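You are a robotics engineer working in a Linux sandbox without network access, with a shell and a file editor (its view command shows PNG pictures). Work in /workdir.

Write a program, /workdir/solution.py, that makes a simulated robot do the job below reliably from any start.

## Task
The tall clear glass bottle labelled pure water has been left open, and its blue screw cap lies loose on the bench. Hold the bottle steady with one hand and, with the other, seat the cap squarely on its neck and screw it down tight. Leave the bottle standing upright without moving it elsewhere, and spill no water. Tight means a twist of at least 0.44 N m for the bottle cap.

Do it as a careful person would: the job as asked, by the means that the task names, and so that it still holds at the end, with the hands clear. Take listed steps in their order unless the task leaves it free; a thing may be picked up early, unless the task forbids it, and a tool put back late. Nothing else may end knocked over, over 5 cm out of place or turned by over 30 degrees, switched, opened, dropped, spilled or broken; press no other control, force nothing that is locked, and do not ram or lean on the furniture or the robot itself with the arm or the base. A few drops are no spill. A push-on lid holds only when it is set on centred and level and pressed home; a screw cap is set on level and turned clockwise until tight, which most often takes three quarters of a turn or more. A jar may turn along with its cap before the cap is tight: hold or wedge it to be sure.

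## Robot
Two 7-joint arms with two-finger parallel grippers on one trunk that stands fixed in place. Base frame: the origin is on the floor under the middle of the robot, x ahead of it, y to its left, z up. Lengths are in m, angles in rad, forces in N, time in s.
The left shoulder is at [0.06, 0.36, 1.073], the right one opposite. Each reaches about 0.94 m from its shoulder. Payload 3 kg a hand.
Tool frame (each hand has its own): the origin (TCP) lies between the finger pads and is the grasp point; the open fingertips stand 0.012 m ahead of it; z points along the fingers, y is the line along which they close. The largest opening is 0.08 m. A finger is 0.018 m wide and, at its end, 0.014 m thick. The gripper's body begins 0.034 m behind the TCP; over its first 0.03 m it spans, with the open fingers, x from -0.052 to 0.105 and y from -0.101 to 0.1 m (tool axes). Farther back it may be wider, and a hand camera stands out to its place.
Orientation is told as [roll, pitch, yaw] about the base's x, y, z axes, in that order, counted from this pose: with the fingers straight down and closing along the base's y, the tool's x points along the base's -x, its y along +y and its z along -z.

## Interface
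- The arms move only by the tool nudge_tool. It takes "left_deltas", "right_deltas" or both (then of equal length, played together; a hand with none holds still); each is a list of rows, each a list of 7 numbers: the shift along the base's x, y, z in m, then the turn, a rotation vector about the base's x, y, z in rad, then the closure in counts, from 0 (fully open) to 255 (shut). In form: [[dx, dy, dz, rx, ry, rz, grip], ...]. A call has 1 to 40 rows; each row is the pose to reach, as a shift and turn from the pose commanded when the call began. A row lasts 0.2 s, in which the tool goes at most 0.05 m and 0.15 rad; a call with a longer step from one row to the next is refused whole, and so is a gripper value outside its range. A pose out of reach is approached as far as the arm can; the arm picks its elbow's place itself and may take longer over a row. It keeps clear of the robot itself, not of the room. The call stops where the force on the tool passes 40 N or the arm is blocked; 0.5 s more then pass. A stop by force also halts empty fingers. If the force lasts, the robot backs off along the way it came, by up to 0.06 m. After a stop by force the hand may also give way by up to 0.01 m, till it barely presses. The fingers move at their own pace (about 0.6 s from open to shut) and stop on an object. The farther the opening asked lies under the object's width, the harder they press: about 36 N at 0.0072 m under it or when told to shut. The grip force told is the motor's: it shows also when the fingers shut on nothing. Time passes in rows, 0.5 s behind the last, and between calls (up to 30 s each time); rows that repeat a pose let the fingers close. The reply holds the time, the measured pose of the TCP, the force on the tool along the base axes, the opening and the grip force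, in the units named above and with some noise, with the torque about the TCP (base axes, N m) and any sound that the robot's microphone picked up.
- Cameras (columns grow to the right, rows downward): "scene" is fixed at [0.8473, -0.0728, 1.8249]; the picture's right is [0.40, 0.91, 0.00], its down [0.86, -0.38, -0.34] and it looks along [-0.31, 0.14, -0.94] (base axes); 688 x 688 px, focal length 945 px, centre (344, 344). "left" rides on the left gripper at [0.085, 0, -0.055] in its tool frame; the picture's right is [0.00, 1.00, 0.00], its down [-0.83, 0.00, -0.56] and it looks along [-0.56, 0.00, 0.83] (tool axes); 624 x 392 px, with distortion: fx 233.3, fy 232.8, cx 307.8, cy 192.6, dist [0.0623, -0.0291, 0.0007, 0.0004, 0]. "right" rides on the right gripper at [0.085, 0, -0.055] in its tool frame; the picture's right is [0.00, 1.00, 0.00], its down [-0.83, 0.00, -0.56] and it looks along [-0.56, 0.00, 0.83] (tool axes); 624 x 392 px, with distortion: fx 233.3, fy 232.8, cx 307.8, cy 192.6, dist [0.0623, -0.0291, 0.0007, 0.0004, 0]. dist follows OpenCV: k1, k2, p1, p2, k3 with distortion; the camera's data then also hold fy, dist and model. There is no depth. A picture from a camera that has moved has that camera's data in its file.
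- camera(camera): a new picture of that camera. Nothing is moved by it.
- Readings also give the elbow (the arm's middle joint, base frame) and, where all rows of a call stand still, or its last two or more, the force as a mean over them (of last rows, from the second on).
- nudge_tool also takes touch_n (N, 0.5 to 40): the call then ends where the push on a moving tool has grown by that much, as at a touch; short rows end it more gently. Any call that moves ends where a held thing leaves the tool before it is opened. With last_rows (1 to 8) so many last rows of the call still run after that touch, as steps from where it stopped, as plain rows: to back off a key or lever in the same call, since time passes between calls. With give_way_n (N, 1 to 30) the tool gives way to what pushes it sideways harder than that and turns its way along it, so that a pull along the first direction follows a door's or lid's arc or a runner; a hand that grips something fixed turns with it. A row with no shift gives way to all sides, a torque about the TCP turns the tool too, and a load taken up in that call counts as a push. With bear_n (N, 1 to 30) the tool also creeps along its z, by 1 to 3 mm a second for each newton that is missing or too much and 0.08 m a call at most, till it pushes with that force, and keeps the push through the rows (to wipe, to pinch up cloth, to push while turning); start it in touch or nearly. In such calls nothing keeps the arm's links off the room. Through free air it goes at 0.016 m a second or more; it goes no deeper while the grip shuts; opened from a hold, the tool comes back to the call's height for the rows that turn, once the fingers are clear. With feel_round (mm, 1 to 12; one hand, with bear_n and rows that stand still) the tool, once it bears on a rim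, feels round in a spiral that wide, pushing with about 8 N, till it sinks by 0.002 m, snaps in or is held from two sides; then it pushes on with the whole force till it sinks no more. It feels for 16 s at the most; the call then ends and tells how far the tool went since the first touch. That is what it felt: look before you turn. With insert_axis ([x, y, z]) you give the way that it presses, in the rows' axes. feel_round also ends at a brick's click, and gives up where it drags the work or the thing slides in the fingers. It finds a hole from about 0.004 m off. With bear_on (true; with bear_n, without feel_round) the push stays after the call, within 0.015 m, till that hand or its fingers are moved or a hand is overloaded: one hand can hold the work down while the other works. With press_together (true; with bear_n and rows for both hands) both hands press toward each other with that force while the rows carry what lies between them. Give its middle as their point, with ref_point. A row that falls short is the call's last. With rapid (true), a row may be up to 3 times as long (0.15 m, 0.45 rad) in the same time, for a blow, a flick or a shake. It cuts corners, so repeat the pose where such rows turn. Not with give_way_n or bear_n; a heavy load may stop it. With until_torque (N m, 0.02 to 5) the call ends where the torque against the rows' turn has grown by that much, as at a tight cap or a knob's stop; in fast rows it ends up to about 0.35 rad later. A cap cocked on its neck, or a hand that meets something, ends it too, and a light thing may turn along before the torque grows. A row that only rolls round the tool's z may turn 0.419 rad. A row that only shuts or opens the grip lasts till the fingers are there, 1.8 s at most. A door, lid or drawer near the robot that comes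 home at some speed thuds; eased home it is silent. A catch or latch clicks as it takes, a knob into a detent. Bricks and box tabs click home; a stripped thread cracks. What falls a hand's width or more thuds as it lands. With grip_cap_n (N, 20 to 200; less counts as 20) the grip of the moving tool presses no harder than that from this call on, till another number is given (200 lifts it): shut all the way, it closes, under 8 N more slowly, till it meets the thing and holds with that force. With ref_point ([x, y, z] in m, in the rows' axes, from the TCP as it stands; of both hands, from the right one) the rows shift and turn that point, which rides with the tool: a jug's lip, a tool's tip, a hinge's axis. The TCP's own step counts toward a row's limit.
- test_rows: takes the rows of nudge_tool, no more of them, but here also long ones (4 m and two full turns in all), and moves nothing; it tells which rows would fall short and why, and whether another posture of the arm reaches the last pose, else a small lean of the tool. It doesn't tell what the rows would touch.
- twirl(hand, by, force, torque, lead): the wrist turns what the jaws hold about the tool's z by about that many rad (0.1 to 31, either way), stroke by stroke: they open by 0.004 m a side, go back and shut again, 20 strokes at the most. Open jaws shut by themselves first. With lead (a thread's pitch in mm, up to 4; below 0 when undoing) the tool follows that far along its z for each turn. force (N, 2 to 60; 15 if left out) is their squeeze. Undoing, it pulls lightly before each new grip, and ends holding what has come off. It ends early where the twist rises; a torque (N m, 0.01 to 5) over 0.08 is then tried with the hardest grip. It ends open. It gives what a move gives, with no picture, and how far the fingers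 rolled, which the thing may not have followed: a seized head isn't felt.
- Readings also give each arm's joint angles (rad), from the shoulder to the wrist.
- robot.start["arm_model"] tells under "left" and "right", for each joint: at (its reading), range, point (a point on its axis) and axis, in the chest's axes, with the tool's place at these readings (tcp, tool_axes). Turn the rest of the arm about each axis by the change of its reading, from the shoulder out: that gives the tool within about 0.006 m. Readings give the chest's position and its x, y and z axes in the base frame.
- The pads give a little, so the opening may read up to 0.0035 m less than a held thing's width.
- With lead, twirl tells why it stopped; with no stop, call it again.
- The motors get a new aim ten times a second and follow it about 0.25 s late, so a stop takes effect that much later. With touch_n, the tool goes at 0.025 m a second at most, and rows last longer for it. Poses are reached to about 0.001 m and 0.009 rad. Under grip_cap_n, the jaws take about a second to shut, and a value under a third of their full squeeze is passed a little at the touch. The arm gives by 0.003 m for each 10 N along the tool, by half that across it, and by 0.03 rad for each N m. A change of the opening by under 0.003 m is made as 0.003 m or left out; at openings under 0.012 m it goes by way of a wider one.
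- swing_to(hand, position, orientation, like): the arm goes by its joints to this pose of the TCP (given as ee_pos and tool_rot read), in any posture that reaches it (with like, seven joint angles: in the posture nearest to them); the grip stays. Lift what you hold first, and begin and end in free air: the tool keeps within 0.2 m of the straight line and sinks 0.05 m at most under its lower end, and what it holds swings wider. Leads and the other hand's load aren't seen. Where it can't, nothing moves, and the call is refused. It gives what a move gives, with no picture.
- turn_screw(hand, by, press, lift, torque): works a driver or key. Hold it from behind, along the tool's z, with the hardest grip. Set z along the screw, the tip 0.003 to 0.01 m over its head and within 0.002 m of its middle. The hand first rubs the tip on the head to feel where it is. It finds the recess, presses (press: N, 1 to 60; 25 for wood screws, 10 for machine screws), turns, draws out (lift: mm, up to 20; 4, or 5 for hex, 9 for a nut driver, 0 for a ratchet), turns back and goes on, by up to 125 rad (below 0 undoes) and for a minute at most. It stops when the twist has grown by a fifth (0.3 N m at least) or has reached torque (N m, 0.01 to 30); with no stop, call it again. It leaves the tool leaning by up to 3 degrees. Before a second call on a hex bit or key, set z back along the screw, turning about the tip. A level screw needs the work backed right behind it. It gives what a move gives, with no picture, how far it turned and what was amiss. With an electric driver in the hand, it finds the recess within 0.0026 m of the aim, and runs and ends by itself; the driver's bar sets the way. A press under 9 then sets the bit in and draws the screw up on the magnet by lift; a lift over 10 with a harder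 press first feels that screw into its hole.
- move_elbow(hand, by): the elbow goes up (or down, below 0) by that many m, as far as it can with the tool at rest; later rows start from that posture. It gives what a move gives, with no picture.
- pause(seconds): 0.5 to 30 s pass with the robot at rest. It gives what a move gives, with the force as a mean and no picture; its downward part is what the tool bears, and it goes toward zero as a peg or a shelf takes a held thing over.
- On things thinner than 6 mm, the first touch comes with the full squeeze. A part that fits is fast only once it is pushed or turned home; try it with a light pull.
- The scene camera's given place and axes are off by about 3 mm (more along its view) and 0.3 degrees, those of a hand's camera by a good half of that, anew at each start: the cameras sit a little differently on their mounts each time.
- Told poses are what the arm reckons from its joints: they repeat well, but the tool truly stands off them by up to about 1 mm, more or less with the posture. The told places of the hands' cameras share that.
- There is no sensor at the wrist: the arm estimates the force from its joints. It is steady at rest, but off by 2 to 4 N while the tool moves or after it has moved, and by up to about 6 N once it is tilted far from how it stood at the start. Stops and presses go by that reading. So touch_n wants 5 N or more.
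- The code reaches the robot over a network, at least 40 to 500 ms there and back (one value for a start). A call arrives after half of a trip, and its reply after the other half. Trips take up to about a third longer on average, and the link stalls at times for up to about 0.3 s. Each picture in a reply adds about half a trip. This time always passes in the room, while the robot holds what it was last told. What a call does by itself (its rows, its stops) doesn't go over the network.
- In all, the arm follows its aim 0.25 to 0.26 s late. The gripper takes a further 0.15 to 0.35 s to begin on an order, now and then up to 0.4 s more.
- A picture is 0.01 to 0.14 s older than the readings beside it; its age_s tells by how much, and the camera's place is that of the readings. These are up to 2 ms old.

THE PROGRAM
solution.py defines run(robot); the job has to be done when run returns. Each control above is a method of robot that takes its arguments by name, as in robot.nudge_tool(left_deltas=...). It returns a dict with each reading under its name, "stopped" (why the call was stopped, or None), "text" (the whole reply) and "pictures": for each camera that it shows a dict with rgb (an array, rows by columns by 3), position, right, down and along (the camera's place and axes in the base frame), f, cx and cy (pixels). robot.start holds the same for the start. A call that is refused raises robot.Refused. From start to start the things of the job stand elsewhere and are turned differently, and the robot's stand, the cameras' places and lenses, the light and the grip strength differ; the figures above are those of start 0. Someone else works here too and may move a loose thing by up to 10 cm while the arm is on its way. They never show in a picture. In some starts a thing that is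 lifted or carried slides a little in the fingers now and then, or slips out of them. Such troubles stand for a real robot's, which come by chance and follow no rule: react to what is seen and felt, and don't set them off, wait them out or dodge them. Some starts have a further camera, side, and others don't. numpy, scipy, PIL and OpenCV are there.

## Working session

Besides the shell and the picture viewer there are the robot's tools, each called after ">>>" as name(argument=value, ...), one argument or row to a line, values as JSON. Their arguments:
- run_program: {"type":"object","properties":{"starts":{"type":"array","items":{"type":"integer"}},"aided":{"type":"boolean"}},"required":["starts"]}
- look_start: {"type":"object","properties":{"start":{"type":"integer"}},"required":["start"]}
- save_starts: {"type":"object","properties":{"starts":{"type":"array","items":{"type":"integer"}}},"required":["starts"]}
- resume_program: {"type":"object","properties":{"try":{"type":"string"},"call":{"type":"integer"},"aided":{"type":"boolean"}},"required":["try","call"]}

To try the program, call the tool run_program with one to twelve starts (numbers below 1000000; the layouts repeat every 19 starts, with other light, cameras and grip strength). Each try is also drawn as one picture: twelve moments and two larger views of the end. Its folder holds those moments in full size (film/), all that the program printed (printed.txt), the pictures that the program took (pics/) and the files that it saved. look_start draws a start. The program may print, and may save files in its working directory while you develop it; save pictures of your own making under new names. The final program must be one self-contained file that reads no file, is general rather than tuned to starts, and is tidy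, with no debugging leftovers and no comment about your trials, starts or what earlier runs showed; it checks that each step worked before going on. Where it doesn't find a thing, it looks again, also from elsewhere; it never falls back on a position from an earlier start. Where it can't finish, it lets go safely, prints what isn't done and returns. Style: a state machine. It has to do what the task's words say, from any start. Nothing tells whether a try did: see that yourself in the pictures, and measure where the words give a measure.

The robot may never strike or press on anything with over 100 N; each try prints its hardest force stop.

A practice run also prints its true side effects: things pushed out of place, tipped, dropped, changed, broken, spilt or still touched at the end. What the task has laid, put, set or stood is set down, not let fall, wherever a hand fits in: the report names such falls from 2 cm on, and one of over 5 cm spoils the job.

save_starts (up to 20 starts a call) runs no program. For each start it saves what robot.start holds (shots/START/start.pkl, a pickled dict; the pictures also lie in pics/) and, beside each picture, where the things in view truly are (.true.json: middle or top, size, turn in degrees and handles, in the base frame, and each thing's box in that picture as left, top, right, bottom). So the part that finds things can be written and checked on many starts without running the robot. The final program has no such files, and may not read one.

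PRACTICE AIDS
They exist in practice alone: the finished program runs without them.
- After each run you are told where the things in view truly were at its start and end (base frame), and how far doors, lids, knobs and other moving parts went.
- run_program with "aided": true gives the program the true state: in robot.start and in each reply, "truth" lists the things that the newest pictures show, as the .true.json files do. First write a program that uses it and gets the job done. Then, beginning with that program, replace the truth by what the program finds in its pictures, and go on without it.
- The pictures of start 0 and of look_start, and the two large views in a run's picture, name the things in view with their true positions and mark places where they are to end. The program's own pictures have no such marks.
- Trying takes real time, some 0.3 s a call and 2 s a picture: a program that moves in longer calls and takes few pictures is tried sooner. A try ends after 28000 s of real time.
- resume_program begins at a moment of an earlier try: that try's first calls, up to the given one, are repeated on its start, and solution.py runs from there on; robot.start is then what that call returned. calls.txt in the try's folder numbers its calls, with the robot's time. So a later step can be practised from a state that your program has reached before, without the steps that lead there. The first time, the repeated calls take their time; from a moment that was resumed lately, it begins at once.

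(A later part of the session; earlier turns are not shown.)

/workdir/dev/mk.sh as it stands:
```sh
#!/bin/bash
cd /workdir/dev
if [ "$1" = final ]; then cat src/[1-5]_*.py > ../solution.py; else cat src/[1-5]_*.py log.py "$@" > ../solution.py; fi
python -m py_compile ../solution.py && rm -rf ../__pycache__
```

```bash
cd /workdir/dev; cat src/3_planning.py src/4_hand.py
```

```text
# ---------------------------------------------------------------------------- planning

DOWNWARD = np.diag([-1.0, 1.0, -1.0])
HOLD_Z = BENCH_Z + 0.065            # height of the holding hand's TCP
TRANSIT_Z = RIM_Z + 0.055           # height of the TCP at which the cap passes over the bottle
HOVER_Z = RIM_Z + CAP_HEIGHT / 2 + 0.008
HOLD_BACK, SWING_Z = 0.10, RIM_Z + 0.16
PEEK = 0.045                        # height above the grip for the last look at the cap
LEANS = np.arange(0, 0.55, 0.045)
STRETCH, FULL_STRETCH = 0.705, 0.715    # from shoulder to wrist: as planned, and at a pinch

# Balls (x, y, z, radius) that cover a gripper, in tool axes: palm, fingers, box, camera, flange.
HAND_BALLS = np.array(
    [[0, y, z, 0.028] for y in np.linspace(-0.075, 0.075, 6) for z in (-0.060, -0.088)]
    + [[0, side * y, z, r] for side in (-1, 1) for y, z, r in ((0.040, 0.002, 0.011), (0.046, -0.018, 0.013))]
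    + [[-0.036, 0, -0.062, 0.023], [0.050, 0, -0.070, 0.016], [0.093, 0, -0.067, 0.021]]
    + [[0, 0, z, 0.048] for z in (-0.125, -0.165, -0.207)])

Pose = namedtuple("Pose", "position axes")
Stroke = namedtuple("Stroke", "lean first last")
Plan = namedtuple("Plan", "cost capper holder hold_azimuth hold_first pick_azimuth lean")


def turn_between(first, second):
    return Rotation.from_matrix(second.axes @ first.axes.T).as_rotvec()


def between(first, second, shares):
    turn = turn_between(first, second)
    return [Pose(first.position + share * (second.position - first.position),
                 Rotation.from_rotvec(share * turn).as_matrix() @ first.axes) for share in shares]


def shifted(pose, shift):
    return Pose(pose.position + shift, pose.axes)


def tool_axes(azimuth, lean):
    """A tool with level jaws that points down, leaning by `lean` toward `azimuth`."""
    return Rotation.from_euler("yz", [-lean, azimuth]).as_matrix() @ DOWNWARD


def cap_pose(centre, azimuth, lean):
    """The grip on a level cap, with the fingertips just above its lower edge."""
    tips = 0.012 * np.cos(lean) + 0.009 * np.sin(lean)
    return Pose(centre + UP * (tips + 0.004 - CAP_HEIGHT / 2), tool_axes(azimuth, lean))


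def drawn_back(pose):
    """The pose moved back along the tool, up to above the bottle's height."""
    along = pose.axes[:, 2]
    return shifted(pose, along * max(TRANSIT_Z - pose.position[2], 0.08) / along[2])


def hold_pose(bottle, azimuth, back=0.0, height=HOLD_Z):
    """The grip on the bottle's side, camera up, with the palm just short of the glass."""
    axes = tool_axes(azimuth, np.pi / 2) * [-1, -1, 1]
    return Pose(at(bottle, height) - (0.010 + back) * axes[:, 2], axes)


def sideways(pose, inward, centre):
    """A pose about the origin, swung to point in from its arm's side and moved to `centre`."""
    swing = Rotation.from_euler("x", inward * np.pi / 2).as_matrix()
    return Pose(centre + swing @ pose.position, swing @ pose.axes)


def bottle_balls(bottle):
    return np.array([[*at(bottle, z), BODY_RADIUS] for z in np.arange(BENCH_Z + 0.01, SHOULDER_Z, 0.014)]
                    + [[*at(bottle, RIM_Z - 0.013), NECK_RADIUS + 0.004]])


def gap(balls, others):
    distances = np.linalg.norm(balls[:, None, :3] - others[:, :3], axis=-1)
    return (distances - balls[:, 3:] - others[:, 3]).min()


class Arm:
    """The reach and the bulk of one arm."""

    def __init__(self, name, readings):
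        self.name = name
        self.inward = -1 if name == "left" else 1
        self.shoulder = (np.array(readings["chest position"])
                         + np.array(readings["arm_model"][name]["point"][0]) @ np.array(readings["chest axes"]))

    def bearing(self, place):
        return np.arctan2(place[1] - self.shoulder[1], place[0] - self.shoulder[0])

    def wrist(self, pose):
        along = pose.axes[:, 2]
        flange = pose.position - 0.207 * along
        back = self.shoulder - flange
        return flange + 0.088 * unit(back - (back @ along) * along)

    def stretch(self, pose):
        return np.linalg.norm(self.wrist(pose) - self.shoulder)

    def balls(self, pose):
        wrist = self.wrist(pose)
        forearm = wrist + np.outer(np.arange(0, 0.3, 0.05), unit(self.shoulder - wrist))
        centres = np.vstack([pose.position + HAND_BALLS[:, :3] @ pose.axes.T, forearm])
        return np.column_stack([centres, np.append(HAND_BALLS[:, 3], np.full(len(forearm), 0.06))])

    def drawn_in(self, pose, reach=STRETCH):
        """The pose, moved level toward the shoulder as far as the reach calls for."""
        for _ in range(3):
            excess = self.stretch(pose) - reach
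            if excess > 0:
                pose = shifted(pose, excess * unit(at(self.shoulder - self.wrist(pose), 0)))
        return pose

    def raised(self, pose, height=TRANSIT_Z):
        return self.drawn_in(Pose(at(pose.position, height), pose.axes))

    def passes(self, waypoints, obstacles, margin):
        poses = [pose for leg in zip(waypoints, waypoints[1:]) for pose in between(*leg, np.linspace(0, 1, 6))]
        return all(gap(self.balls(pose), obstacles) > margin for pose in poses)

    def hold_azimuth(self, bottle):
        """From where to take the bottle: a little from the arm's own side, to leave room for the other."""
        azimuths = [self.bearing(bottle) + self.inward * aside for aside in (0.45, 0.4, 0.35, 0.3)]
        for limit in (STRETCH, STRETCH + 0.015):
            within = [azimuth for azimuth in azimuths if self.stretch(hold_pose(bottle, azimuth)) < limit]
            for azimuth in within:
                if azimuth == azimuths[-1] or (limit == STRETCH and abs(azimuth) < 0.95):
                    return azimuth
        return None

    def stroke(self, bottle, lean, holder_balls, reach=STRETCH):
        """The widest clockwise sweep round the neck that is in reach and clear of the holding hand."""
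        best, first = Stroke(lean, 0.0, 0.0), None
        for azimuth in self.bearing(bottle) + np.linspace(1.1, -1.1, 23):
            if (self.stretch(cap_pose(at(bottle, HOVER_Z), azimuth, lean)) > reach
                    or gap(self.balls(cap_pose(at(bottle, SEATED_Z - PITCH), azimuth, lean)), holder_balls) < 0.004):
                first = None
                continue
            first = azimuth if first is None else first
            if first - azimuth > best.first - best.last:
                best = Stroke(lean, first, azimuth)
        return best

    def best_stroke(self, bottle, holder_balls):
        return max((self.stroke(bottle, lean, holder_balls) for lean in LEANS),
                   key=lambda stroke: min(stroke.first - stroke.last, 1.3) - stroke.lean)

    def bench_grip(self, centre, lean, bottle):
        """The azimuth from which to take or leave a cap, and its cost, or None."""
        options, obstacles = [], bottle_balls(bottle)
        for aside in np.linspace(-1.6, 1.6, 33):
            azimuth = self.bearing(centre) + aside
            pose = cap_pose(centre, azimuth, lean)
            balls = self.balls(pose)
            if self.stretch(shifted(pose, PEEK * UP)) < STRETCH:
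                low = balls[balls[:, 2] - balls[:, 3] < BENCH_Z + 0.1]
                overhang = max((low[:, 0] + low[:, 3]).max() - centre[0] - 0.04, 0)
                crowding = max(0.03 - gap(balls, obstacles), 0)
                options.append((0.1 * abs(aside) + 2 * overhang + 5 * crowding, azimuth, pose))
        for cost, azimuth, pose in sorted(options, key=lambda option: option[0]):
            peek = shifted(pose, PEEK * UP)
            if self.passes([drawn_back(pose), peek, pose, peek, self.raised(pose)], obstacles, 0.008):
                return azimuth, cost
        return None


def plans_for(capper, holder, bottle, cap, hold_azimuth):
    """The ways to do the job with these roles. The cap is picked and seated with one and the same lean."""
    holder_balls = holder.balls(hold_pose(bottle, hold_azimuth))
    for lean in LEANS:
        stroke = capper.stroke(bottle, lean, holder_balls)
        if stroke.first - stroke.last < 0.35:
            continue
        if cap[2] > NECK_Z:
            yield Plan(lean, capper, holder, hold_azimuth, True, stroke.first, lean)
            continue
        grip = capper.bench_grip(cap, lean, bottle)
        if grip is None:
            continue
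        azimuth, cost = grip
        pose = cap_pose(cap, azimuth, lean)
        carry = [drawn_back(pose), pose, capper.raised(pose), capper.raised(cap_pose(bottle, stroke.first, lean))]
        approach = [hold_pose(bottle, hold_azimuth, HOLD_BACK), hold_pose(bottle, hold_azimuth)]
        hold_first = (capper.passes(carry, holder_balls, 0.02)
                      and holder.passes(approach, np.array([[*cap, CAP_RADIUS + 0.003]]), 0.01))
        cost += lean + 0.15 * (not hold_first) + 0.1 * max(1 - (stroke.first - stroke.last), 0)
        yield Plan(cost, capper, holder, hold_azimuth, hold_first, azimuth, lean)


def best_plan(arms, bottle, cap):
    plans = []
    for capper, holder in (arms, arms[::-1]):
        hold_azimuth = holder.hold_azimuth(bottle)
        if hold_azimuth is not None:
            plans += plans_for(capper, holder, bottle, cap, hold_azimuth)
    return min(plans, key=lambda plan: plan.cost, default=None)


def places_for_cap(bottle, cap):
    """Where the cap may be laid: its last place on the bench, or abreast of the bottle. The nearest first."""
    places = [at((x, bottle[1] + aside), LYING_Z)
              for x in (bottle[0], (bottle[0] + cap[0]) / 2) for aside in (-0.18, -0.13, 0.13, 0.18)]
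    return sorted(places + [cap] * bool(cap[2] < NECK_Z), key=lambda place: level_distance(place, cap))


# ---------------------------------------------------------------------------- moving

OPEN, ROUND_CAP, LOOSE, SHUT = 0, 30, 58, 255
ROW_SHIFT, ROW_TURN = 0.04, 0.13

Load = namedtuple("Load", "offset lean")    # a held cap: its middle in tool axes, and the lean that levels it


class Setback(Exception):
    """A step did not work out."""


class Hand(Arm):
    """One arm with its gripper and camera. `aim` is the pose last commanded."""

    def __init__(self, robot, name, readings):
        super().__init__(name, readings)
        self.robot, self.readings = robot, readings
        self.aim = self.pose
        self.rest = Pose(self.shoulder + [0.42, 0, 0.17], DOWNWARD)
        self.rest_joints = self.reading("joint angles")
        self.closure, self.load = OPEN, None
        self.offsets = []

    def reading(self, key):
        return self.readings[f"{self.name}_{key}"]

    @property
    def pose(self):
        return Pose(np.array(self.reading("ee_pos")),
                    Rotation.from_euler("xyz", self.reading("tool_rot")).as_matrix() @ DOWNWARD)

    @property
    def azimuth(self):
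        jaws = self.pose.axes[:, 1]
        return np.arctan2(-jaws[0], jaws[1])

    @property
    def twist(self):
        return self.reading("moment")[2]

    def grips(self, radius):
        return self.closure == SHUT and abs(self.reading("grip_width") - 2 * radius) < 0.005

    def call(self, control, **arguments):
        try:
            reply = getattr(self.robot, control)(**arguments)
        except self.robot.Refused as refusal:
            raise Setback(f"the {self.name} arm refused: {refusal}") from None
        self.readings.update(reply)
        return reply

    def view_of(self, picture):
        offset = camera_offset(picture, *self.pose, self.reading("grip_width"))
        if offset is not None:
            self.offsets.append(offset)
        return View(picture, np.median(self.offsets, axis=0) if self.offsets else np.zeros(3))

    def look(self):
        return self.view_of(self.call("camera", camera=self.name)["pictures"][self.name])

    def follow(self, poses, **options):
        """Pass through the poses, one a row. Tells why the hand stopped early, if it did."""
        for first in range(0, len(poses), 40):
            part = poses[first:first + 40]
            rows = [[*(pose.position - self.aim.position).tolist(), *turn_between(self.aim, pose).tolist(),
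                     self.closure] for pose in part]
            stopped = self.call("nudge_tool", **{f"{self.name}_deltas": rows}, **options)["stopped"]
            astray = np.linalg.norm(self.pose.position - part[-1].position) > 0.004
            self.aim = self.pose if stopped or astray else part[-1]
            if stopped:
                return stopped
        return None

    def line_to(self, goal, shift):
        """Rows that stay in reach, ease off toward the goal and end at rest."""
        reach = max(STRETCH, self.stretch(self.aim), self.stretch(goal))
        for rows in count(3, 2):
            times = np.linspace(0, 1, rows + 1)
            poses = [self.drawn_in(pose, reach) for pose in between(self.aim, goal, 3 * times ** 2 - 2 * times ** 3)]
            if all(np.linalg.norm(second.position - first.position) < shift
                   and np.linalg.norm(turn_between(first, second)) < ROW_TURN for first, second in zip(poses, poses[1:])):
                return poses[1:]

    def move(self, *waypoints, shift=ROW_SHIFT):
        for goal in waypoints:
            stopped = self.follow(self.line_to(goal, shift))
            if stopped:
                raise Setback(f"the {self.name} hand {stopped}")
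        if np.linalg.norm(self.pose.position - waypoints[-1].position) > 0.012:
            raise Setback(f"the {self.name} hand fell short of its goal")

    def feel(self, goal, force=6.0):
        """Creep toward a goal until something is touched; a touch counts once it is felt twice."""
        touch = None
        for _ in range(5):
            rows = int(np.linalg.norm(goal.position - self.aim.position) / 0.003) + 1
            if not self.follow(between(self.aim, goal, np.arange(1, rows + 1) / rows), touch_n=force):
                return False
            if touch is not None and np.linalg.norm(self.pose.position - touch) < 0.0015:
                break
            touch = self.pose.position
        return True

    def set_jaws(self, closure):
        self.closure, self.load = closure, None
        self.follow([self.aim])

    def swing(self, goal, joints):
        orientation = Rotation.from_matrix(goal.axes @ DOWNWARD).as_euler("xyz")
        stopped = self.call("swing_to", hand=self.name, position=goal.position.tolist(),
                            orientation=orientation.tolist(), like=list(joints))["stopped"]
        self.aim = self.pose
        if stopped:
            raise Setback(f"the {self.name} arm {stopped}")

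    def wrist_up_joints(self, place):
        """A posture that keeps the wrist above a level hand, and so off the bench."""
        return [float(self.inward * self.bearing(place)) - 0.6, 0.85, 0.5, 1.7, 2.5, 0.75, 0.0]

    @property
    def is_level(self):
        return self.aim.axes[2, 2] > -0.4

    def back_off(self):
        """Take the hand a short way from what it works on."""
        position, axes = self.aim
        if self.is_level and position[2] < SWING_Z - 0.01:
            self.move(shifted(self.aim, -0.04 * axes[:, 2]), shift=0.012)
            self.move(Pose(position - HOLD_BACK * axes[:, 2] + 0.05 * UP, axes))
        elif position[2] < TRANSIT_Z - 0.01:
            self.move(shifted(self.aim, 0.035 * UP))

    def rise(self):
        if self.aim.position[2] < TRANSIT_Z - 0.01:
            self.move(self.raised(self.aim))

    def park(self):
        """Rise above everything on the bench and go to rest."""
        if self.is_level:
            self.move(Pose(at(self.aim.position, SWING_Z), self.aim.axes))
            self.swing(self.rest, self.rest_joints)
        elif np.linalg.norm(self.aim.position - self.rest.position) > 0.01:
            self.rise()
            self.move(self.rest)

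    # -- with the cap

    @property
    def has_cap(self):
        return self.load is not None and self.grips(CAP_RADIUS)

    @property
    def cap_centre(self):
        return self.pose.position + self.pose.axes @ self.load.offset

    def note_cap(self, centre, lean):
        self.load = Load((centre - self.pose.position) @ self.pose.axes * [1, 0, 1], lean)

    def grip_cap(self, centre, lean):
        self.set_jaws(SHUT)
        self.note_cap(centre, lean)
        if not self.has_cap:
            raise Setback("the fingers missed the cap")

    def check_cap(self):
        """See how the cap sits in the fingers now."""
        if not self.has_cap:
            raise Setback("the cap has slipped out of the fingers")
        axes = self.pose.axes
        cap = cap_near(self.look(), self.cap_centre, axes @ tool_axes(0, self.load.lean)[2])
        if cap:
            lean = np.arctan2(-cap.axis @ axes[:, 0], -cap.axis @ axes[:, 2])
            self.note_cap(cap.centre, lean if abs(lean - self.load.lean) > 0.045 else self.load.lean)

    def carrying(self, centre, azimuth):
        """The pose in which the held cap is level, with its middle at `centre`."""
        axes = tool_axes(azimuth, self.load.lean)
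        return Pose(centre - axes @ self.load.offset, axes)

    def turn_cap(self, angle, **options):
        """Turn the held cap clockwise and follow the thread. Tells how far the hand turned, and why it stopped."""
        before, (position, axes) = self.pose, self.aim
        centre = position + axes @ self.load.offset
        poses = []
        for part in np.linspace(0, angle, int(abs(angle) / 0.08) + 2)[1:]:
            turn = Rotation.from_rotvec(-part * UP).as_matrix()
            poses.append(Pose(centre + turn @ (position - centre) - UP * PITCH * part / (2 * np.pi), turn @ axes))
        stopped = self.follow(poses, **options)
        if not self.has_cap:
            raise Setback("the cap has slipped out of the fingers")
        return -turn_between(before, self.pose)[2], stopped

    def regrip(self, stroke):
        """Loosen the fingers, go back round the cap to the start of a stroke and grip again."""
        centre, ways = self.cap_centre, np.array([(self.azimuth, self.load.lean), (stroke.first, stroke.lean)])
        self.set_jaws(LOOSE)
        rows = int(np.abs(ways[1] - ways[0]).sum() / 0.1) + 2
        if self.follow([cap_pose(centre, *way) for way in np.linspace(*ways, rows)]):
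            raise Setback("the hand met something on its way back round the cap")
        self.grip_cap(centre, stroke.lean)
```

```bash
cd /workdir/dev; cat src/5_job.py; cat log.py x_flip.py x_tilt.py sl.sh summ.py
```

```text
# ---------------------------------------------------------------------------- the job

TIGHT, FIRM, FIRST_TWIST = 0.72, 0.52, 0.25     # N m: the twist aimed at, one that will do, and where to go gently
MOST_SETBACKS = 8
LOOKOUTS = ((0.58, 0.14, 1.24), (0.66, 0.30, 1.18), (0.60, 0.00, 1.16))


class State(Enum):
    SURVEY, PLAN, HOLD, PICK, SEAT, SCREW, RELEASE, VERIFY, DONE = range(9)
    RECOVER, RELAY, TURN_OVER, GIVE_UP = range(9, 13)


class Job:
    """The state machine. Each do_ method carries out one state and returns the next, or raises a Setback."""

    def __init__(self, robot):
        readings = dict(robot.start)
        self.hands = [Hand(robot, name, readings) for name in ("left", "right")]
        self.pictures = robot.start["pictures"]
        self.bottle = self.cap = self.plan = None
        self.upside_down = False        # whether the cap in the hand seems to be so

    def run(self):
        state, setbacks = State.SURVEY, 0
        while state is not State.DONE:
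            try:
                state = getattr(self, "do_" + state.name.lower())()
            except Setback as setback:
                print(f"{state.name}: {setback}")
                setbacks += 1
                state = State.RECOVER if setbacks < MOST_SETBACKS else State.GIVE_UP

    @property
    def carrier(self):
        return next((hand for hand in self.hands if hand.has_cap), None)

    def on_neck(self, cap):
        return level_distance(cap, self.bottle) < 0.01 and NECK_Z < cap[2] < SEATED_Z + 0.005

    # -- looking

    def all_views(self):
        hands = {hand.name: hand for hand in self.hands}
        pictures, self.pictures = self.pictures, dict.fromkeys(self.pictures)
        views = {}
        for name, picture in pictures.items():
            picture = picture or self.hands[0].call("camera", camera=name)["pictures"][name]
            views[name] = hands[name].view_of(picture) if name in hands else View(picture)
        return views

    def find_bottle(self, views):
        place, score = search_water(views.values(), SEARCH_AREA)
        return place if score > 1.1 else None

    def find_cap(self, views):
        cap = (clearest(filter(None, map(cap_on_bench, views.values())))
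               or clearest(filter(None, (cap_on_bottle(view, self.bottle) for view in views.values()))))
        return cap and cap.centre

    def sight_bottle(self, hand, radius):
        """Where a hand's camera sees the bottle, near its last known place."""
        view = hand.look()
        x, y = self.bottle[:2]
        place, _ = search_water([view], (x - radius, x + radius, y - radius, y + radius))
        centre, seen = fit_water(view, place)
        return centre if seen > 0.6 else None

    def sight_cap(self, hand):
        view = hand.look()
        cap = cap_on_bottle(view, self.bottle) if self.cap[2] > NECK_Z else cap_on_bench(view)
        return cap and cap.centre

    def check_places(self):
        """Before a hand goes down: make sure that neither thing is seen at another place."""
        views = self.all_views()
        sightings = [("bottle", self.bottle, self.find_bottle(views))]
        if not self.carrier:
            sightings.append(("cap", self.cap, self.find_cap(views)))
        for name, known, seen in sightings:
            if seen is not None and level_distance(seen, known) > 0.025:
                raise Setback(f"the {name} has been moved")

    # -- handling the cap

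    def take_cap(self, hand, azimuth, lean):
        hand.set_jaws(ROUND_CAP)
        hand.move(drawn_back(cap_pose(self.cap, azimuth, lean)))
        if not any(other.grips(BODY_RADIUS) for other in self.hands):
            self.check_places()
        for slack in (0.02, 0.008):
            seen = self.sight_cap(hand)
            if seen is None or level_distance(seen, self.cap) > slack:
                raise Setback("the cap isn't where it was")
            self.cap = seen
            if slack == 0.02:
                hand.move(shifted(cap_pose(self.cap, azimuth, lean), PEEK * UP))
        if hand.feel(cap_pose(self.cap, azimuth, lean), 8):
            raise Setback("the hand met something on its way to the cap")
        hand.grip_cap(self.cap, lean)

    def lift_cap(self, hand):
        hand.move(shifted(hand.aim, PEEK * UP), hand.raised(hand.aim))

    def lay_cap(self, hand, places):
        """Set the held cap down at the first of the places where the hand feels the bench under it."""
        for place in places:
            grip = hand.bench_grip(place, hand.load.lean, self.bottle)
            if grip is None:
                continue
            hand.move(hand.raised(hand.carrying(place, grip[0])), hand.carrying(place + PEEK * UP, grip[0]))
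            hand.check_cap()
            if hand.feel(hand.carrying(place - 0.012 * UP, grip[0])) and hand.cap_centre[2] < LYING_Z + 0.01:
                hand.set_jaws(ROUND_CAP)
                hand.back_off()
                hand.park()
                return
            self.lift_cap(hand)
        raise Setback("there is no place to lay the cap")

    def let_go(self):
        """Open the hands and back them off, the upper one first. A cap that would fall is kept."""
        for hand in sorted(self.hands, key=lambda hand: hand.is_level):
            if hand.closure != OPEN and (not hand.has_cap or self.on_neck(hand.cap_centre)):
                hand.set_jaws(OPEN if hand.is_level else ROUND_CAP)
            hand.back_off()

    def carry_aside(self, hand, azimuth):
        """Wait with the cap over the bench, on the hand's own side of the bottle."""
        hand.rise()
        pose = hand.carrying(self.bottle - [0, 0.08 * hand.inward, 0], azimuth)
        hand.move(hand.raised(pose, max(hand.aim.position[2], TRANSIT_Z)))

    def park(self):
        for hand in sorted(self.hands, key=lambda hand: (hand.is_level, hand.has_cap)):
            if hand.has_cap:
                self.carry_aside(hand, hand.bearing(self.bottle))
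            else:
                hand.park()

    # -- states

    def do_survey(self):
        lookouts = [(hand, np.array(place) * [1, -hand.inward, 1]) for place in LOOKOUTS
                    for hand in self.hands if not hand.has_cap]
        for hand, place in [(None, None)] + lookouts:
            if hand:
                hand.move(hand.raised(Pose(place, tool_axes(hand.bearing(place), 0)), place[2]))
            views = self.all_views()
            if hand:
                hand.park()
            missing, bottle = "bottle", self.find_bottle(views)
            if bottle is not None:
                missing, self.bottle = "cap", bottle
                cap = self.cap if self.carrier else self.find_cap(views)
                if cap is not None:
                    self.cap = cap
                    return State.PLAN
        raise Setback(f"the {missing} is not to be seen")

    def do_plan(self):
        if self.carrier:
            return State.TURN_OVER if self.upside_down else State.RELAY
        self.upside_down = False
        self.plan = best_plan(self.hands, self.bottle, self.cap)
        if self.plan is None:
            return State.RELAY
        (self.plan.capper if self.plan.hold_first else self.plan.holder).park()
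        return State.HOLD if self.plan.hold_first else State.PICK

    def do_relay(self):
        """Lay the cap at a place from which it can be taken to the bottle."""
        places = [place for place in places_for_cap(self.bottle, self.cap) if best_plan(self.hands, self.bottle, place)]
        if not places:
            raise Setback("the bottle is out of the reach of one hand")
        if not self.carrier:
            grips = [(lean + grip[1], hand, grip[0], lean) for hand in self.hands for lean in LEANS
                     if (grip := hand.bench_grip(self.cap, lean, self.bottle))
                     and any(hand.bench_grip(place, lean, self.bottle) for place in places)]
            if not grips:
                raise Setback("the cap is out of reach")
            _, hand, azimuth, lean = min(grips, key=lambda grip: grip[0])
            self.park()
            self.take_cap(hand, azimuth, lean)
            self.lift_cap(hand)
        self.lay_cap(self.carrier, places)
        return State.SURVEY

    def do_turn_over(self):
        """Pass the cap to the other hand, which takes it from the opposite side with its jaws across."""
        giver = self.carrier
        taker, = (hand for hand in self.hands if hand is not giver)
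        meeting = np.array([min(max(self.bottle[0], self.cap[0]), 0.78), 0, RIM_Z + 0.13])
        giver.check_cap()
        taker.set_jaws(ROUND_CAP)
        giver.move(giver.raised(giver.aim, meeting[2]),
                   sideways(giver.carrying(np.zeros(3), -giver.inward * np.pi / 2), giver.inward, meeting))
        giver.check_cap()
        centre, lean = giver.cap_centre, LEANS[5]
        taker.move(*(sideways(cap_pose(back * UP, 0, lean), taker.inward, centre) for back in (0.12, 0.04)))
        if taker.feel(sideways(cap_pose(np.zeros(3), 0, lean), taker.inward, centre), 8):
            raise Setback("the hands met before the cap was between the fingers")
        taker.grip_cap(centre, lean)
        self.upside_down = False
        giver.set_jaws(ROUND_CAP)
        giver.back_off()
        self.park()
        return State.PLAN

    def do_hold(self):
        hand, azimuth = self.plan.holder, self.plan.hold_azimuth
        hand.set_jaws(OPEN)
        hand.swing(hold_pose(self.bottle, azimuth, HOLD_BACK, SWING_Z), hand.wrist_up_joints(self.bottle))
        self.check_places()
        for back, height, slack in ((HOLD_BACK, RIM_Z + 0.06, 0.02), (0.06, HOLD_Z + 0.07, 0.01), (0.04, HOLD_Z, 0.005)):
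            hand.move(hold_pose(self.bottle, azimuth, back, height))
            seen = self.sight_bottle(hand, 0.025)
            if seen is None and height == HOLD_Z:
                continue
            if seen is None or level_distance(seen, self.bottle) > slack:
                raise Setback("the bottle isn't where it was")
            self.bottle = seen
        if hand.feel(hold_pose(self.bottle, azimuth)):
            raise Setback("the holding hand met something")
        hand.set_jaws(SHUT)
        seen = self.sight_bottle(hand, 0.01)
        if seen is None or not hand.grips(BODY_RADIUS):
            raise Setback("the bottle isn't in the grip")
        position, axes = hand.pose
        self.bottle = seen - ((seen - position) @ axes[:, 1]) * axes[:, 1]
        return State.PICK if self.plan.hold_first else State.SEAT

    def first_stroke(self):
        """The sweep that the hand can make with the cap as it holds it now."""
        capper, holder = self.plan.capper, self.plan.holder
        if not capper.has_cap:
            raise Setback("the cap has slipped out of the fingers")
        holder_balls = holder.balls(hold_pose(self.bottle, self.plan.hold_azimuth))
        for reach in (STRETCH, FULL_STRETCH):
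            stroke = capper.stroke(self.bottle, capper.load.lean, holder_balls, reach)
            if stroke.first > stroke.last:
                return stroke
        raise Setback("the neck can't be reached with the cap held this way")

    def do_pick(self):
        hand = self.plan.capper
        self.take_cap(hand, self.plan.pick_azimuth, self.plan.lean)
        if self.on_neck(self.cap):
            return State.SCREW
        self.lift_cap(hand)
        if self.plan.hold_first:
            return State.SEAT
        self.carry_aside(hand, self.first_stroke().first)
        return State.HOLD

    def do_seat(self):
        hand = self.plan.capper
        hand.move(hand.raised(hand.carrying(self.bottle, self.first_stroke().first)))
        hand.check_cap()
        on_rim = 0
        for aside in np.vstack([np.zeros((2, 3)), 0.003 * circle(4)]):
            azimuth, neck, lean = self.first_stroke().first, self.bottle + aside, hand.load.lean
            hand.move(hand.carrying(at(neck, HOVER_Z), azimuth))
            touched = hand.feel(hand.carrying(at(neck, SEATED_Z - 0.008), azimuth))
            hand.check_cap()
            if touched and self.on_neck(hand.cap_centre) and hand.load.lean == lean:
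                return State.SCREW
            on_rim += hand.cap_centre[2] > RIM_Z + CAP_HEIGHT / 4
            hand.move(hand.carrying(at(neck, HOVER_Z), azimuth))
        self.upside_down = on_rim >= 5
        raise Setback("the cap doesn't go onto the neck")

    def do_screw(self):
        capper, holder = self.plan.capper, self.plan.holder
        stroke, later_stroke = self.first_stroke(), capper.best_stroke(self.bottle, holder.balls(holder.pose))
        unloaded = [capper.twist - holder.twist]
        turned, twist, gentle_until, firm_since = 0.0, 0.0, 0.0, None
        while turned < 5 * np.pi:
            room = capper.azimuth - stroke.last
            if room < 0.05:
                stroke = later_stroke
                capper.regrip(stroke)
                unloaded.append(capper.twist - holder.twist)
                continue
            if turned < gentle_until:
                step, stopped = capper.turn_cap(np.clip((TIGHT + 0.2 - twist) / 14, 0.02, 0.06))
            else:
                step, stopped = capper.turn_cap(room, until_torque=0.35)
            turned += step
            twist = (capper.twist - holder.twist - np.mean(unloaded)) / 2
            if stopped or twist > FIRST_TWIST:
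                gentle_until = turned + 0.3
            if twist > FIRM and firm_since is None:
                firm_since = turned
            if twist > TIGHT or (twist > FIRM and turned > firm_since + 0.35):
                self.cap = capper.cap_centre
                return State.RELEASE
        raise Setback("the cap doesn't get tight")

    def do_release(self):
        self.let_go()
        return State.VERIFY

    def do_verify(self):
        caps = [cap for hand in self.hands if (cap := cap_near(hand.look(), self.cap))]
        if not caps:
            raise Setback("the cap is not to be seen on the bottle")
        centre, axis = np.mean([cap[:2] for cap in caps], axis=0)
        if not self.on_neck(centre) or centre[2] > SEATED_Z - PITCH / 4 or axis @ UP < np.cos(0.08):
            raise Setback("the cap doesn't sit square and low on the neck")
        self.park()
        print("The cap is screwed down tight.")
        return State.DONE

    def do_recover(self):
        self.let_go()
        self.park()
        return State.SURVEY

    def do_give_up(self):
        print("Not done: the cap is not screwed down tight on the bottle.")
        try:
            self.let_go()
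            self.park()
            if self.carrier:
                self.lay_cap(self.carrier, places_for_cap(self.bottle, self.cap))
        except Setback as setback:
            print(f"The hands are not clear: {setback}")
        return State.DONE


def run(robot):
    Job(robot).run()


# ======== development logging (not part of the final file)
import pickle, warnings, json
warnings.simplefilter("ignore")
np.set_printoptions(precision=4, suppress=True, linewidth=220)
_LOG = []
import builtins
_F = open('log.txt', 'w')
def _p(*a):
    builtins.print(*[str(x).replace(', ', ',').replace('array','') for x in a], file=_F, flush=True)
def print(*a):
    _p('!!', *a); builtins.print(*a)
_call = Hand.call
def _truth(r):
    return {t['name']: t for t in r.get('truth') or [] if t['name'] in ('bottle cap', 'pure water bottle')}
def _logged(self, control, **a):
    r = _call(self, control, **a)
    T = _truth(r); rd = self.readings
    tt = ' '.join(f"{k[-3:]}{t['centre']}y{t['yaw']:.0f}t{t['tilt']}" for k, t in T.items())
    if control == 'camera':
        _p('   cam', a['camera'], tt)
        _LOG.append(dict(cam=a['camera'], truth=T, read={k: v for k, v in rd.items() if k.startswith(('left_', 'right_'))}, state=_STATE[0], pic={k: v for k, v in r['pictures'][a['camera']].items() if k != 'rgb'}, png=cv2.imencode('.png', np.asarray(r['pictures'][a['camera']]['rgb']))[1]))
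    else:
        h = self.name; o = 'left' if h == 'right' else 'right'
        extra = [l.replace('; the commanded pose is now the measured one','').replace('the force on the tool changed by as much as was asked; the commanded pose now lies on the row\'s line, as far along as the tool got','touch')[:170] for l in r['text'].split('\n') if not l.startswith(('left_', 'right_', 'chest', 't:', 'left joints', 'right joints'))]
        opt = {k: v for k, v in a.items() if k in ('touch_n', 'until_torque', 'bear_n')}
        _p(f"   {rd['t']:6.1f} {h[0]} {control[:5]}{len(a.get(h + '_deltas', []))} {opt or ''} p{rd[h + '_ee_pos']} r{rd[h + '_tool_rot']} F{rd[h + '_wrist_force']} Mz {rd[h + '_moment'][2]}/{rd[o + '_moment'][2]} w{rd[h + '_grip_width']} {tt} {extra or ''}" + (f" q{rd[h + '_joint angles']}" if control == 'swing_to' or rd[h + '_grip_force'] > 20 and len(a.get(h + '_deltas', [])) == 1 else ''))
    return r
Hand.call = _logged
_STATE = ['']
def _wrap(name):
    f = getattr(Job, name)
    def g(self, *a):
        if name.startswith('do_'):
            _STATE[0] = name; _p('==', name)
        r = f(self, *a)
        if name == 'do_plan' and self.plan:
            p = self.plan; d = np.degrees
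            _p('   plan', self.bottle, self.cap, 'capper', p.capper.name, 'hold az %.0f' % d(p.hold_azimuth), p.hold_first, 'pick %.0f lean %.0f' % (d(p.pick_azimuth), d(p.lean)))
        if not name.startswith('do_'): _p('     ', name, r)
        return r
    setattr(Job, name, g)
for _n in list(vars(Job)):
    if _n.startswith(('do_', 'sight_', 'find_')): _wrap(_n)
_fw = fit_water
def fit_water(*a):
    r = _fw(*a); _p('      water', r[0], round(r[1], 2)); return r
_cn = cap_near
def cap_near(*a):
    r = _cn(*a); _p('      capfit', r and (r.centre, np.degrees(r.axis[:2]).round(1), round(float(r.seen), 2))); return r
_cc = Hand.check_cap
def _check_cap(self):
    b = self.load; _cc(self); _p('      load', (b.offset * 1e3).round(1), round(np.degrees(b.lean), 1), '->', (self.load.offset * 1e3).round(1), round(np.degrees(self.load.lean), 1))
Hand.check_cap = _check_cap
_sw = search_water
def search_water(*a):
    r = _sw(*a); _p('      search', r[0][:2], round(r[1], 2)); return r
def run(robot):
    _p('truth', {k: t['centre'] for k, t in _truth(robot.start).items()})
    try:
        Job(robot).run()
    finally:
        pickle.dump(_LOG, open('log.pkl', 'wb'))

_plan = Job.do_plan
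_once = [1]
def _do_plan(self):
    if _once:
        _once.pop()
        p = best_plan(self.hands, self.bottle, self.cap)
        self.park(); self.take_cap(p.capper, p.pick_azimuth, p.lean); self.lift_cap(p.capper); self.upside_down = True; self.park()
    return _plan(self)
Job.do_plan = _do_plan

_seat = Job.do_seat
_once = [1]
def _do_seat(self):
    if _once:
        _once.pop()
        y = self.bottle[1]; d = np.radians(5 if y > -0.09 else 9 if y > -0.15 else 14)
        h = self.plan.capper; h.load = Load(h.load.offset, h.load.lean + d)
        Hand.check_cap = lambda s: cap_near(s.look(), s.cap_centre)
        _p('TILT', np.degrees(d))
    return _seat(self)
Job.do_seat = _do_seat
MOST_SETBACKS = 1
#!/bin/bash
# short log: sl.sh RUN [from-pattern]
sed -n "/${2:-truth}/,\$p" /workdir/runs/$1/log.txt | grep -v "^   cam \|sight_bottle\|sight_held_cap None" | sed -e 's/ q\[.*//' -e "s/{'until_torque': 0.35}/UT/; s/{'touch_n': [0-9.]*}/TN/; s/ (right hand)//; s/ (left hand)//; s/the torque grew by the amount asked/torque/; s/stopped in row/st/; s/nudge/n/; s/  */ /g" | cut -c1-${W:-215}
import re,sys,glob,os,numpy as np
def f(s): return np.array([float(x) for x in re.findall(r'-?\d+\.?\d*(?:e-?\d+)?',s)])
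for run in sorted(sum((glob.glob(f'/workdir/runs/{p}/log.txt') for p in sys.argv[1:]),[]),key=lambda r:f(r).tolist()):
    L=open(run).read().split('\n'); st='';rel=[];tw=[];seat=0;loads=[];ver=[];joint=[];wat=[];plan='';caps=[];bots=[];sb=[];ang=[];fit=[];turn=0
    for i,l in enumerate(L):
        if l.startswith('=='): st=l[6:]; rel=[] if st=='screw' else rel; continue
        if l.startswith('!!') and 'tight.' not in l: sb.append(l[3:60])
        if l.strip().startswith('plan'): plan+=re.sub(r'.*capper (.)\w* hold az \S+ (.)\w+ pick \S+ lean (\S+)',r'\1\2\3 ',l)
        b=re.search(r'tle(\[.*?\])y(-?\d+)',l); c=re.search(r'cap(\[.*?\])y(-?\d+)t(\d+)',l)
        if b: bots.append(f(b[1]))
        if c and f(c[1])[2]<0.875: caps.append(f(c[1]))
        if b and c and (st in('seat',) or st in('screw','release')):
            if st=='seat': first=float(c[2])-float(b[2]); off=np.linalg.norm(f(c[1])[:2]-f(b[1])[:2])
            else: rel.append(float(c[2])-float(b[2]))
        m=re.search(r'Mz (\S+)/(\S+)',l)
        if m and st=='screw': tw.append((float(m[1])-float(m[2]))/2)
        if st=='seat' and 'touch_n' in l and 'touch_n' not in L[i-1]: seat+=1
        if l.strip().startswith('load'): v=f(l); loads.append(v[4:]-v[:4])
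        if 'capfit' in l:
            if 'None' in l: fit.append(0) if st in('seat','verify','relay') else None
            else:
                v=f(l); fit.append(v[-1])
                if st=='verify': ver.append('%.1f/%.0f'%(v[2]*1e3-1000,np.hypot(*v[3:5])))
        if 'search' in l and 'find_bottle' in L[i+1]: joint.append(f(l)[-1])
        if l.strip().startswith('water'): wat.append(f(l)[-1])
    if rel: d=np.diff([first]+rel); turn=-((d+270)%360-270).sum()
    ld=np.array(loads); k=np.abs(ld[:,:3]).max(1).argmax() if loads else 0
    mv=lambda P: np.linalg.norm(np.array(P)[:,:2]-P[0][:2],axis=1).max()*1e3 if P else -1
    print(run.split('/')[3].replace('_start',':').ljust(9),plan,'seats',seat,'turn %.0f'%turn,'twist %.2f'%max(tw or [0]),'slide',ld[k,[0,2]].round(1) if loads else '',ld[:,3].sum().round() if loads else '','fit %.2f'%min(fit or [0]),'ver',*ver,'joint %.1f'%min(joint or [0]),'water',*['%.2f'%w for w in wat[-4:]],'moved b%.0f c%.0f'%(mv(bots),mv(caps)),*sb)
```

```bash
cd /workdir/dev; ls ../runs | tail -30; ./sl.sh 016_start22 do_pick | cut -c1-200 | head -60
```

```text
011_start28
011_start4
011_start6
012_start13
012_start15
012_start2
012_start28
012_start4
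012_start6
013_start0
013_start15
013_start5
013_start7
014_start16
014_start8
015_start10
015_start11
015_start12
015_start14
015_start17
015_start18
015_start19
015_start20
015_start21
015_start22
015_start8
015_start9
016_start10
016_start22
016_start8
== do_pick
 4.5 r n1 p[0.5697,-0.3313,1.2426] r[0.0,0.002,0.0] F[-0.4,-0.2,-0.1] Mz 0.04/0.0 w0.071 tle[0.683,-0.195,0.946]y32t0 
 8.9 r n19 p[0.7087,0.0901,1.0868] r[-0.004,-0.138,0.398] F[-1.1,0.6,-0.2] Mz 0.11/-0.12 w0.071 tle[0.683,-0.195,0.946]y32t0 cap[0.74,0.1,0.872]y-90t0 
 search [ 0.684 -0.196] 1.64
 find_bottle [ 0.684 -0.196 0.937]
 find_cap [0.7383 0.1005 0.8725]
 sight_cap [0.7383 0.1002 0.8725]
 12.8 r n7 p[0.7378,0.0998,0.9216] r[-0.002,-0.138,0.398] F[-0.4,0.3,0.9] Mz 0.01/0.1 w0.071 tle[0.683,-0.195,0.946]y32t0 cap[0.74,0.1,0.872]y-90t0 
 sight_cap [0.7391 0.0997 0.8725]
 16.9 r n16 TN p[0.7386,0.0994,0.8775] r[-0.004,-0.138,0.398] F[-0.3,0.6,0.7] Mz 0.13/-0.01 w0.071 tle[0.683,-0.195,0.946]y32t0 cap[0.74,0.1,0.872]y-90t0 
 18.6 r n1 p[0.7387,0.0994,0.8775] r[-0.004,-0.138,0.398] F[-0.2,0.6,0.8] Mz 0.13/-0.01 w0.0524 tle[0.683,-0.195,0.946]y32t0 cap[0.74,0.1,0.872]y-90t0 
 19.8 r n3 p[0.739,0.0997,0.9222] r[-0.002,-0.138,0.398] F[-0.3,0.4,0.3] Mz 0.03/0.01 w0.0524 tle[0.683,-0.195,0.946]y32t0 cap[0.74,0.1,0.917]y-90t0 
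 21.6 r n7 p[0.7201,0.0864,1.041] r[-0.004,-0.138,0.4] F[-1.1,1.6,0.5] Mz 0.0/0.02 w0.0 tle[0.683,-0.195,0.946]y32t0 cap[0.729,0.088,0.872]y-89t0 ['st 5: the held thing left the tool']
!! PICK: the right hand st 5: the held thing left the tool; the commanded pose is now the measured one
== do_give_up
!! Not done: the cap is not screwed down tight on the bottle.
 22.9 r n1 p[0.72,0.0864,1.0405] r[-0.004,-0.136,0.4] F[-1.2,1.8,0.3] Mz -0.03/0.02 w0.0701 tle[0.683,-0.195,0.946]y32t0 cap[0.729,0.088,0.872]y-89t0 
 24.1 r n3 p[0.7204,0.0862,1.0759] r[-0.002,-0.136,0.4] F[-1.7,1.4,0.7] Mz -0.1/0.02 w0.0701 tle[0.683,-0.195,0.946]y32t0 cap[0.729,0.088,0.872]y-89t0 
 25.3 r n3 p[0.7137,0.0824,1.0872] r[-0.004,-0.136,0.4] F[0.5,1.0,-0.1] Mz 0.07/0.02 w0.0701 tle[0.683,-0.195,0.946]y32t0 cap[0.729,0.088,0.872]y-89t0 
 30.1 r n21 p[0.4802,-0.3601,1.2433] r[0.002,0.004,-0.002] F[-1.0,1.2,0.8] Mz 0.1/-0.02 w0.0701 tle[0.683,-0.195,0.946]y32t0 
```

```bash
cd /workdir/dev; ./mk.sh x_flip.py; echo ok
```

```text
ok
```

>>> run_program(
  starts=[8,11],
  aided=true,
)

```text
start 8: the program ran to its end; ended at 354 s after 196 calls; force stops 0; side effects: none; picture: runs/017_start8/film.png
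truly, at the start (base frame, m): pure water bottle middle [0.7, -0.114, 0.946], turned -1.0 degrees; measuring cylinder middle [0.94, -0.39, 0.985], turned -90.0 degrees; sponge middle [0.925, -0.2, 0.873]; bottle cap middle [0.79, 0.15, 0.872], turned -90.0 degrees
truly, at the end (base frame, m): pure water bottle middle [0.699, -0.114, 0.946], turned -2.0 degrees; bottle cap middle [0.699, -0.114, 1.023], turned -56.0 degrees
truly, parts that move: syringe plunger slides from 0 (shut) to 60 (open) mm: -0 at the start, -0 to -0 on the way, -0 at the end; spare computer power button slides from 0 (shut) to 2 (open) mm: -0 at the start, -0 to -0 on the way, -0 at the end; top lab drawer unit drawer slides from 0 (shut) to 455 (open) mm: 0 at the start, 0 to 0 on the way, 0 at the end; mixer cup slides from 0 (shut) to 4 (open) mm: -0 at the start, -0 to -0 on the way, -0 at the end; stirrer dial turns from 0 (shut) to 180 (open) degrees: 0 at the start, 0 to 0 on the way, 0 at the end
SEAT: the cap doesn't go onto the neck
The cap is screwed down tight.

start 11: the program ran to its end; ended at 418 s after 287 calls; force stops 0; side effects: none; picture: runs/017_start11/film.png
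truly, at the start (base frame, m): pure water bottle middle [0.667, -0.178, 0.946], turned 177.0 degrees; measuring cylinder middle [0.89, -0.44, 0.985], turned -90.0 degrees; bottle cap middle [0.74, 0.1, 0.872], turned -90.0 degrees
truly, at the end (base frame, m): pure water bottle middle [0.666, -0.179, 0.946], turned 177.0 degrees
truly, parts that move: syringe plunger slides from 0 (shut) to 60 (open) mm: -0 at the start, -0 to -0 on the way, -0 at the end; spare computer power button slides from 0 (shut) to 2 (open) mm: -0 at the start, -0 to -0 on the way, -0 at the end; top lab drawer unit drawer slides from 0 (shut) to 455 (open) mm: 0 at the start, 0 to 0 on the way, 0 at the end; stirrer dial turns from 0 (shut) to 180 (open) degrees: 0 at the start, 0 to 0 on the way, 0 at the end; mixer cup slides from 0 (shut) to 4 (open) mm: -0 at the start, -0 to -0 on the way, -0 at the end
PICK: the cap isn't where it was
PICK: the cap isn't where it was
PICK: the cap isn't where it was
PICK: the cap isn't where it was
PICK: the cap isn't where it was
PICK: the cap isn't where it was
PICK: the cap isn't where it was
PICK: the cap isn't where it was
Not done: the cap is not screwed down tight on the bottle.
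```

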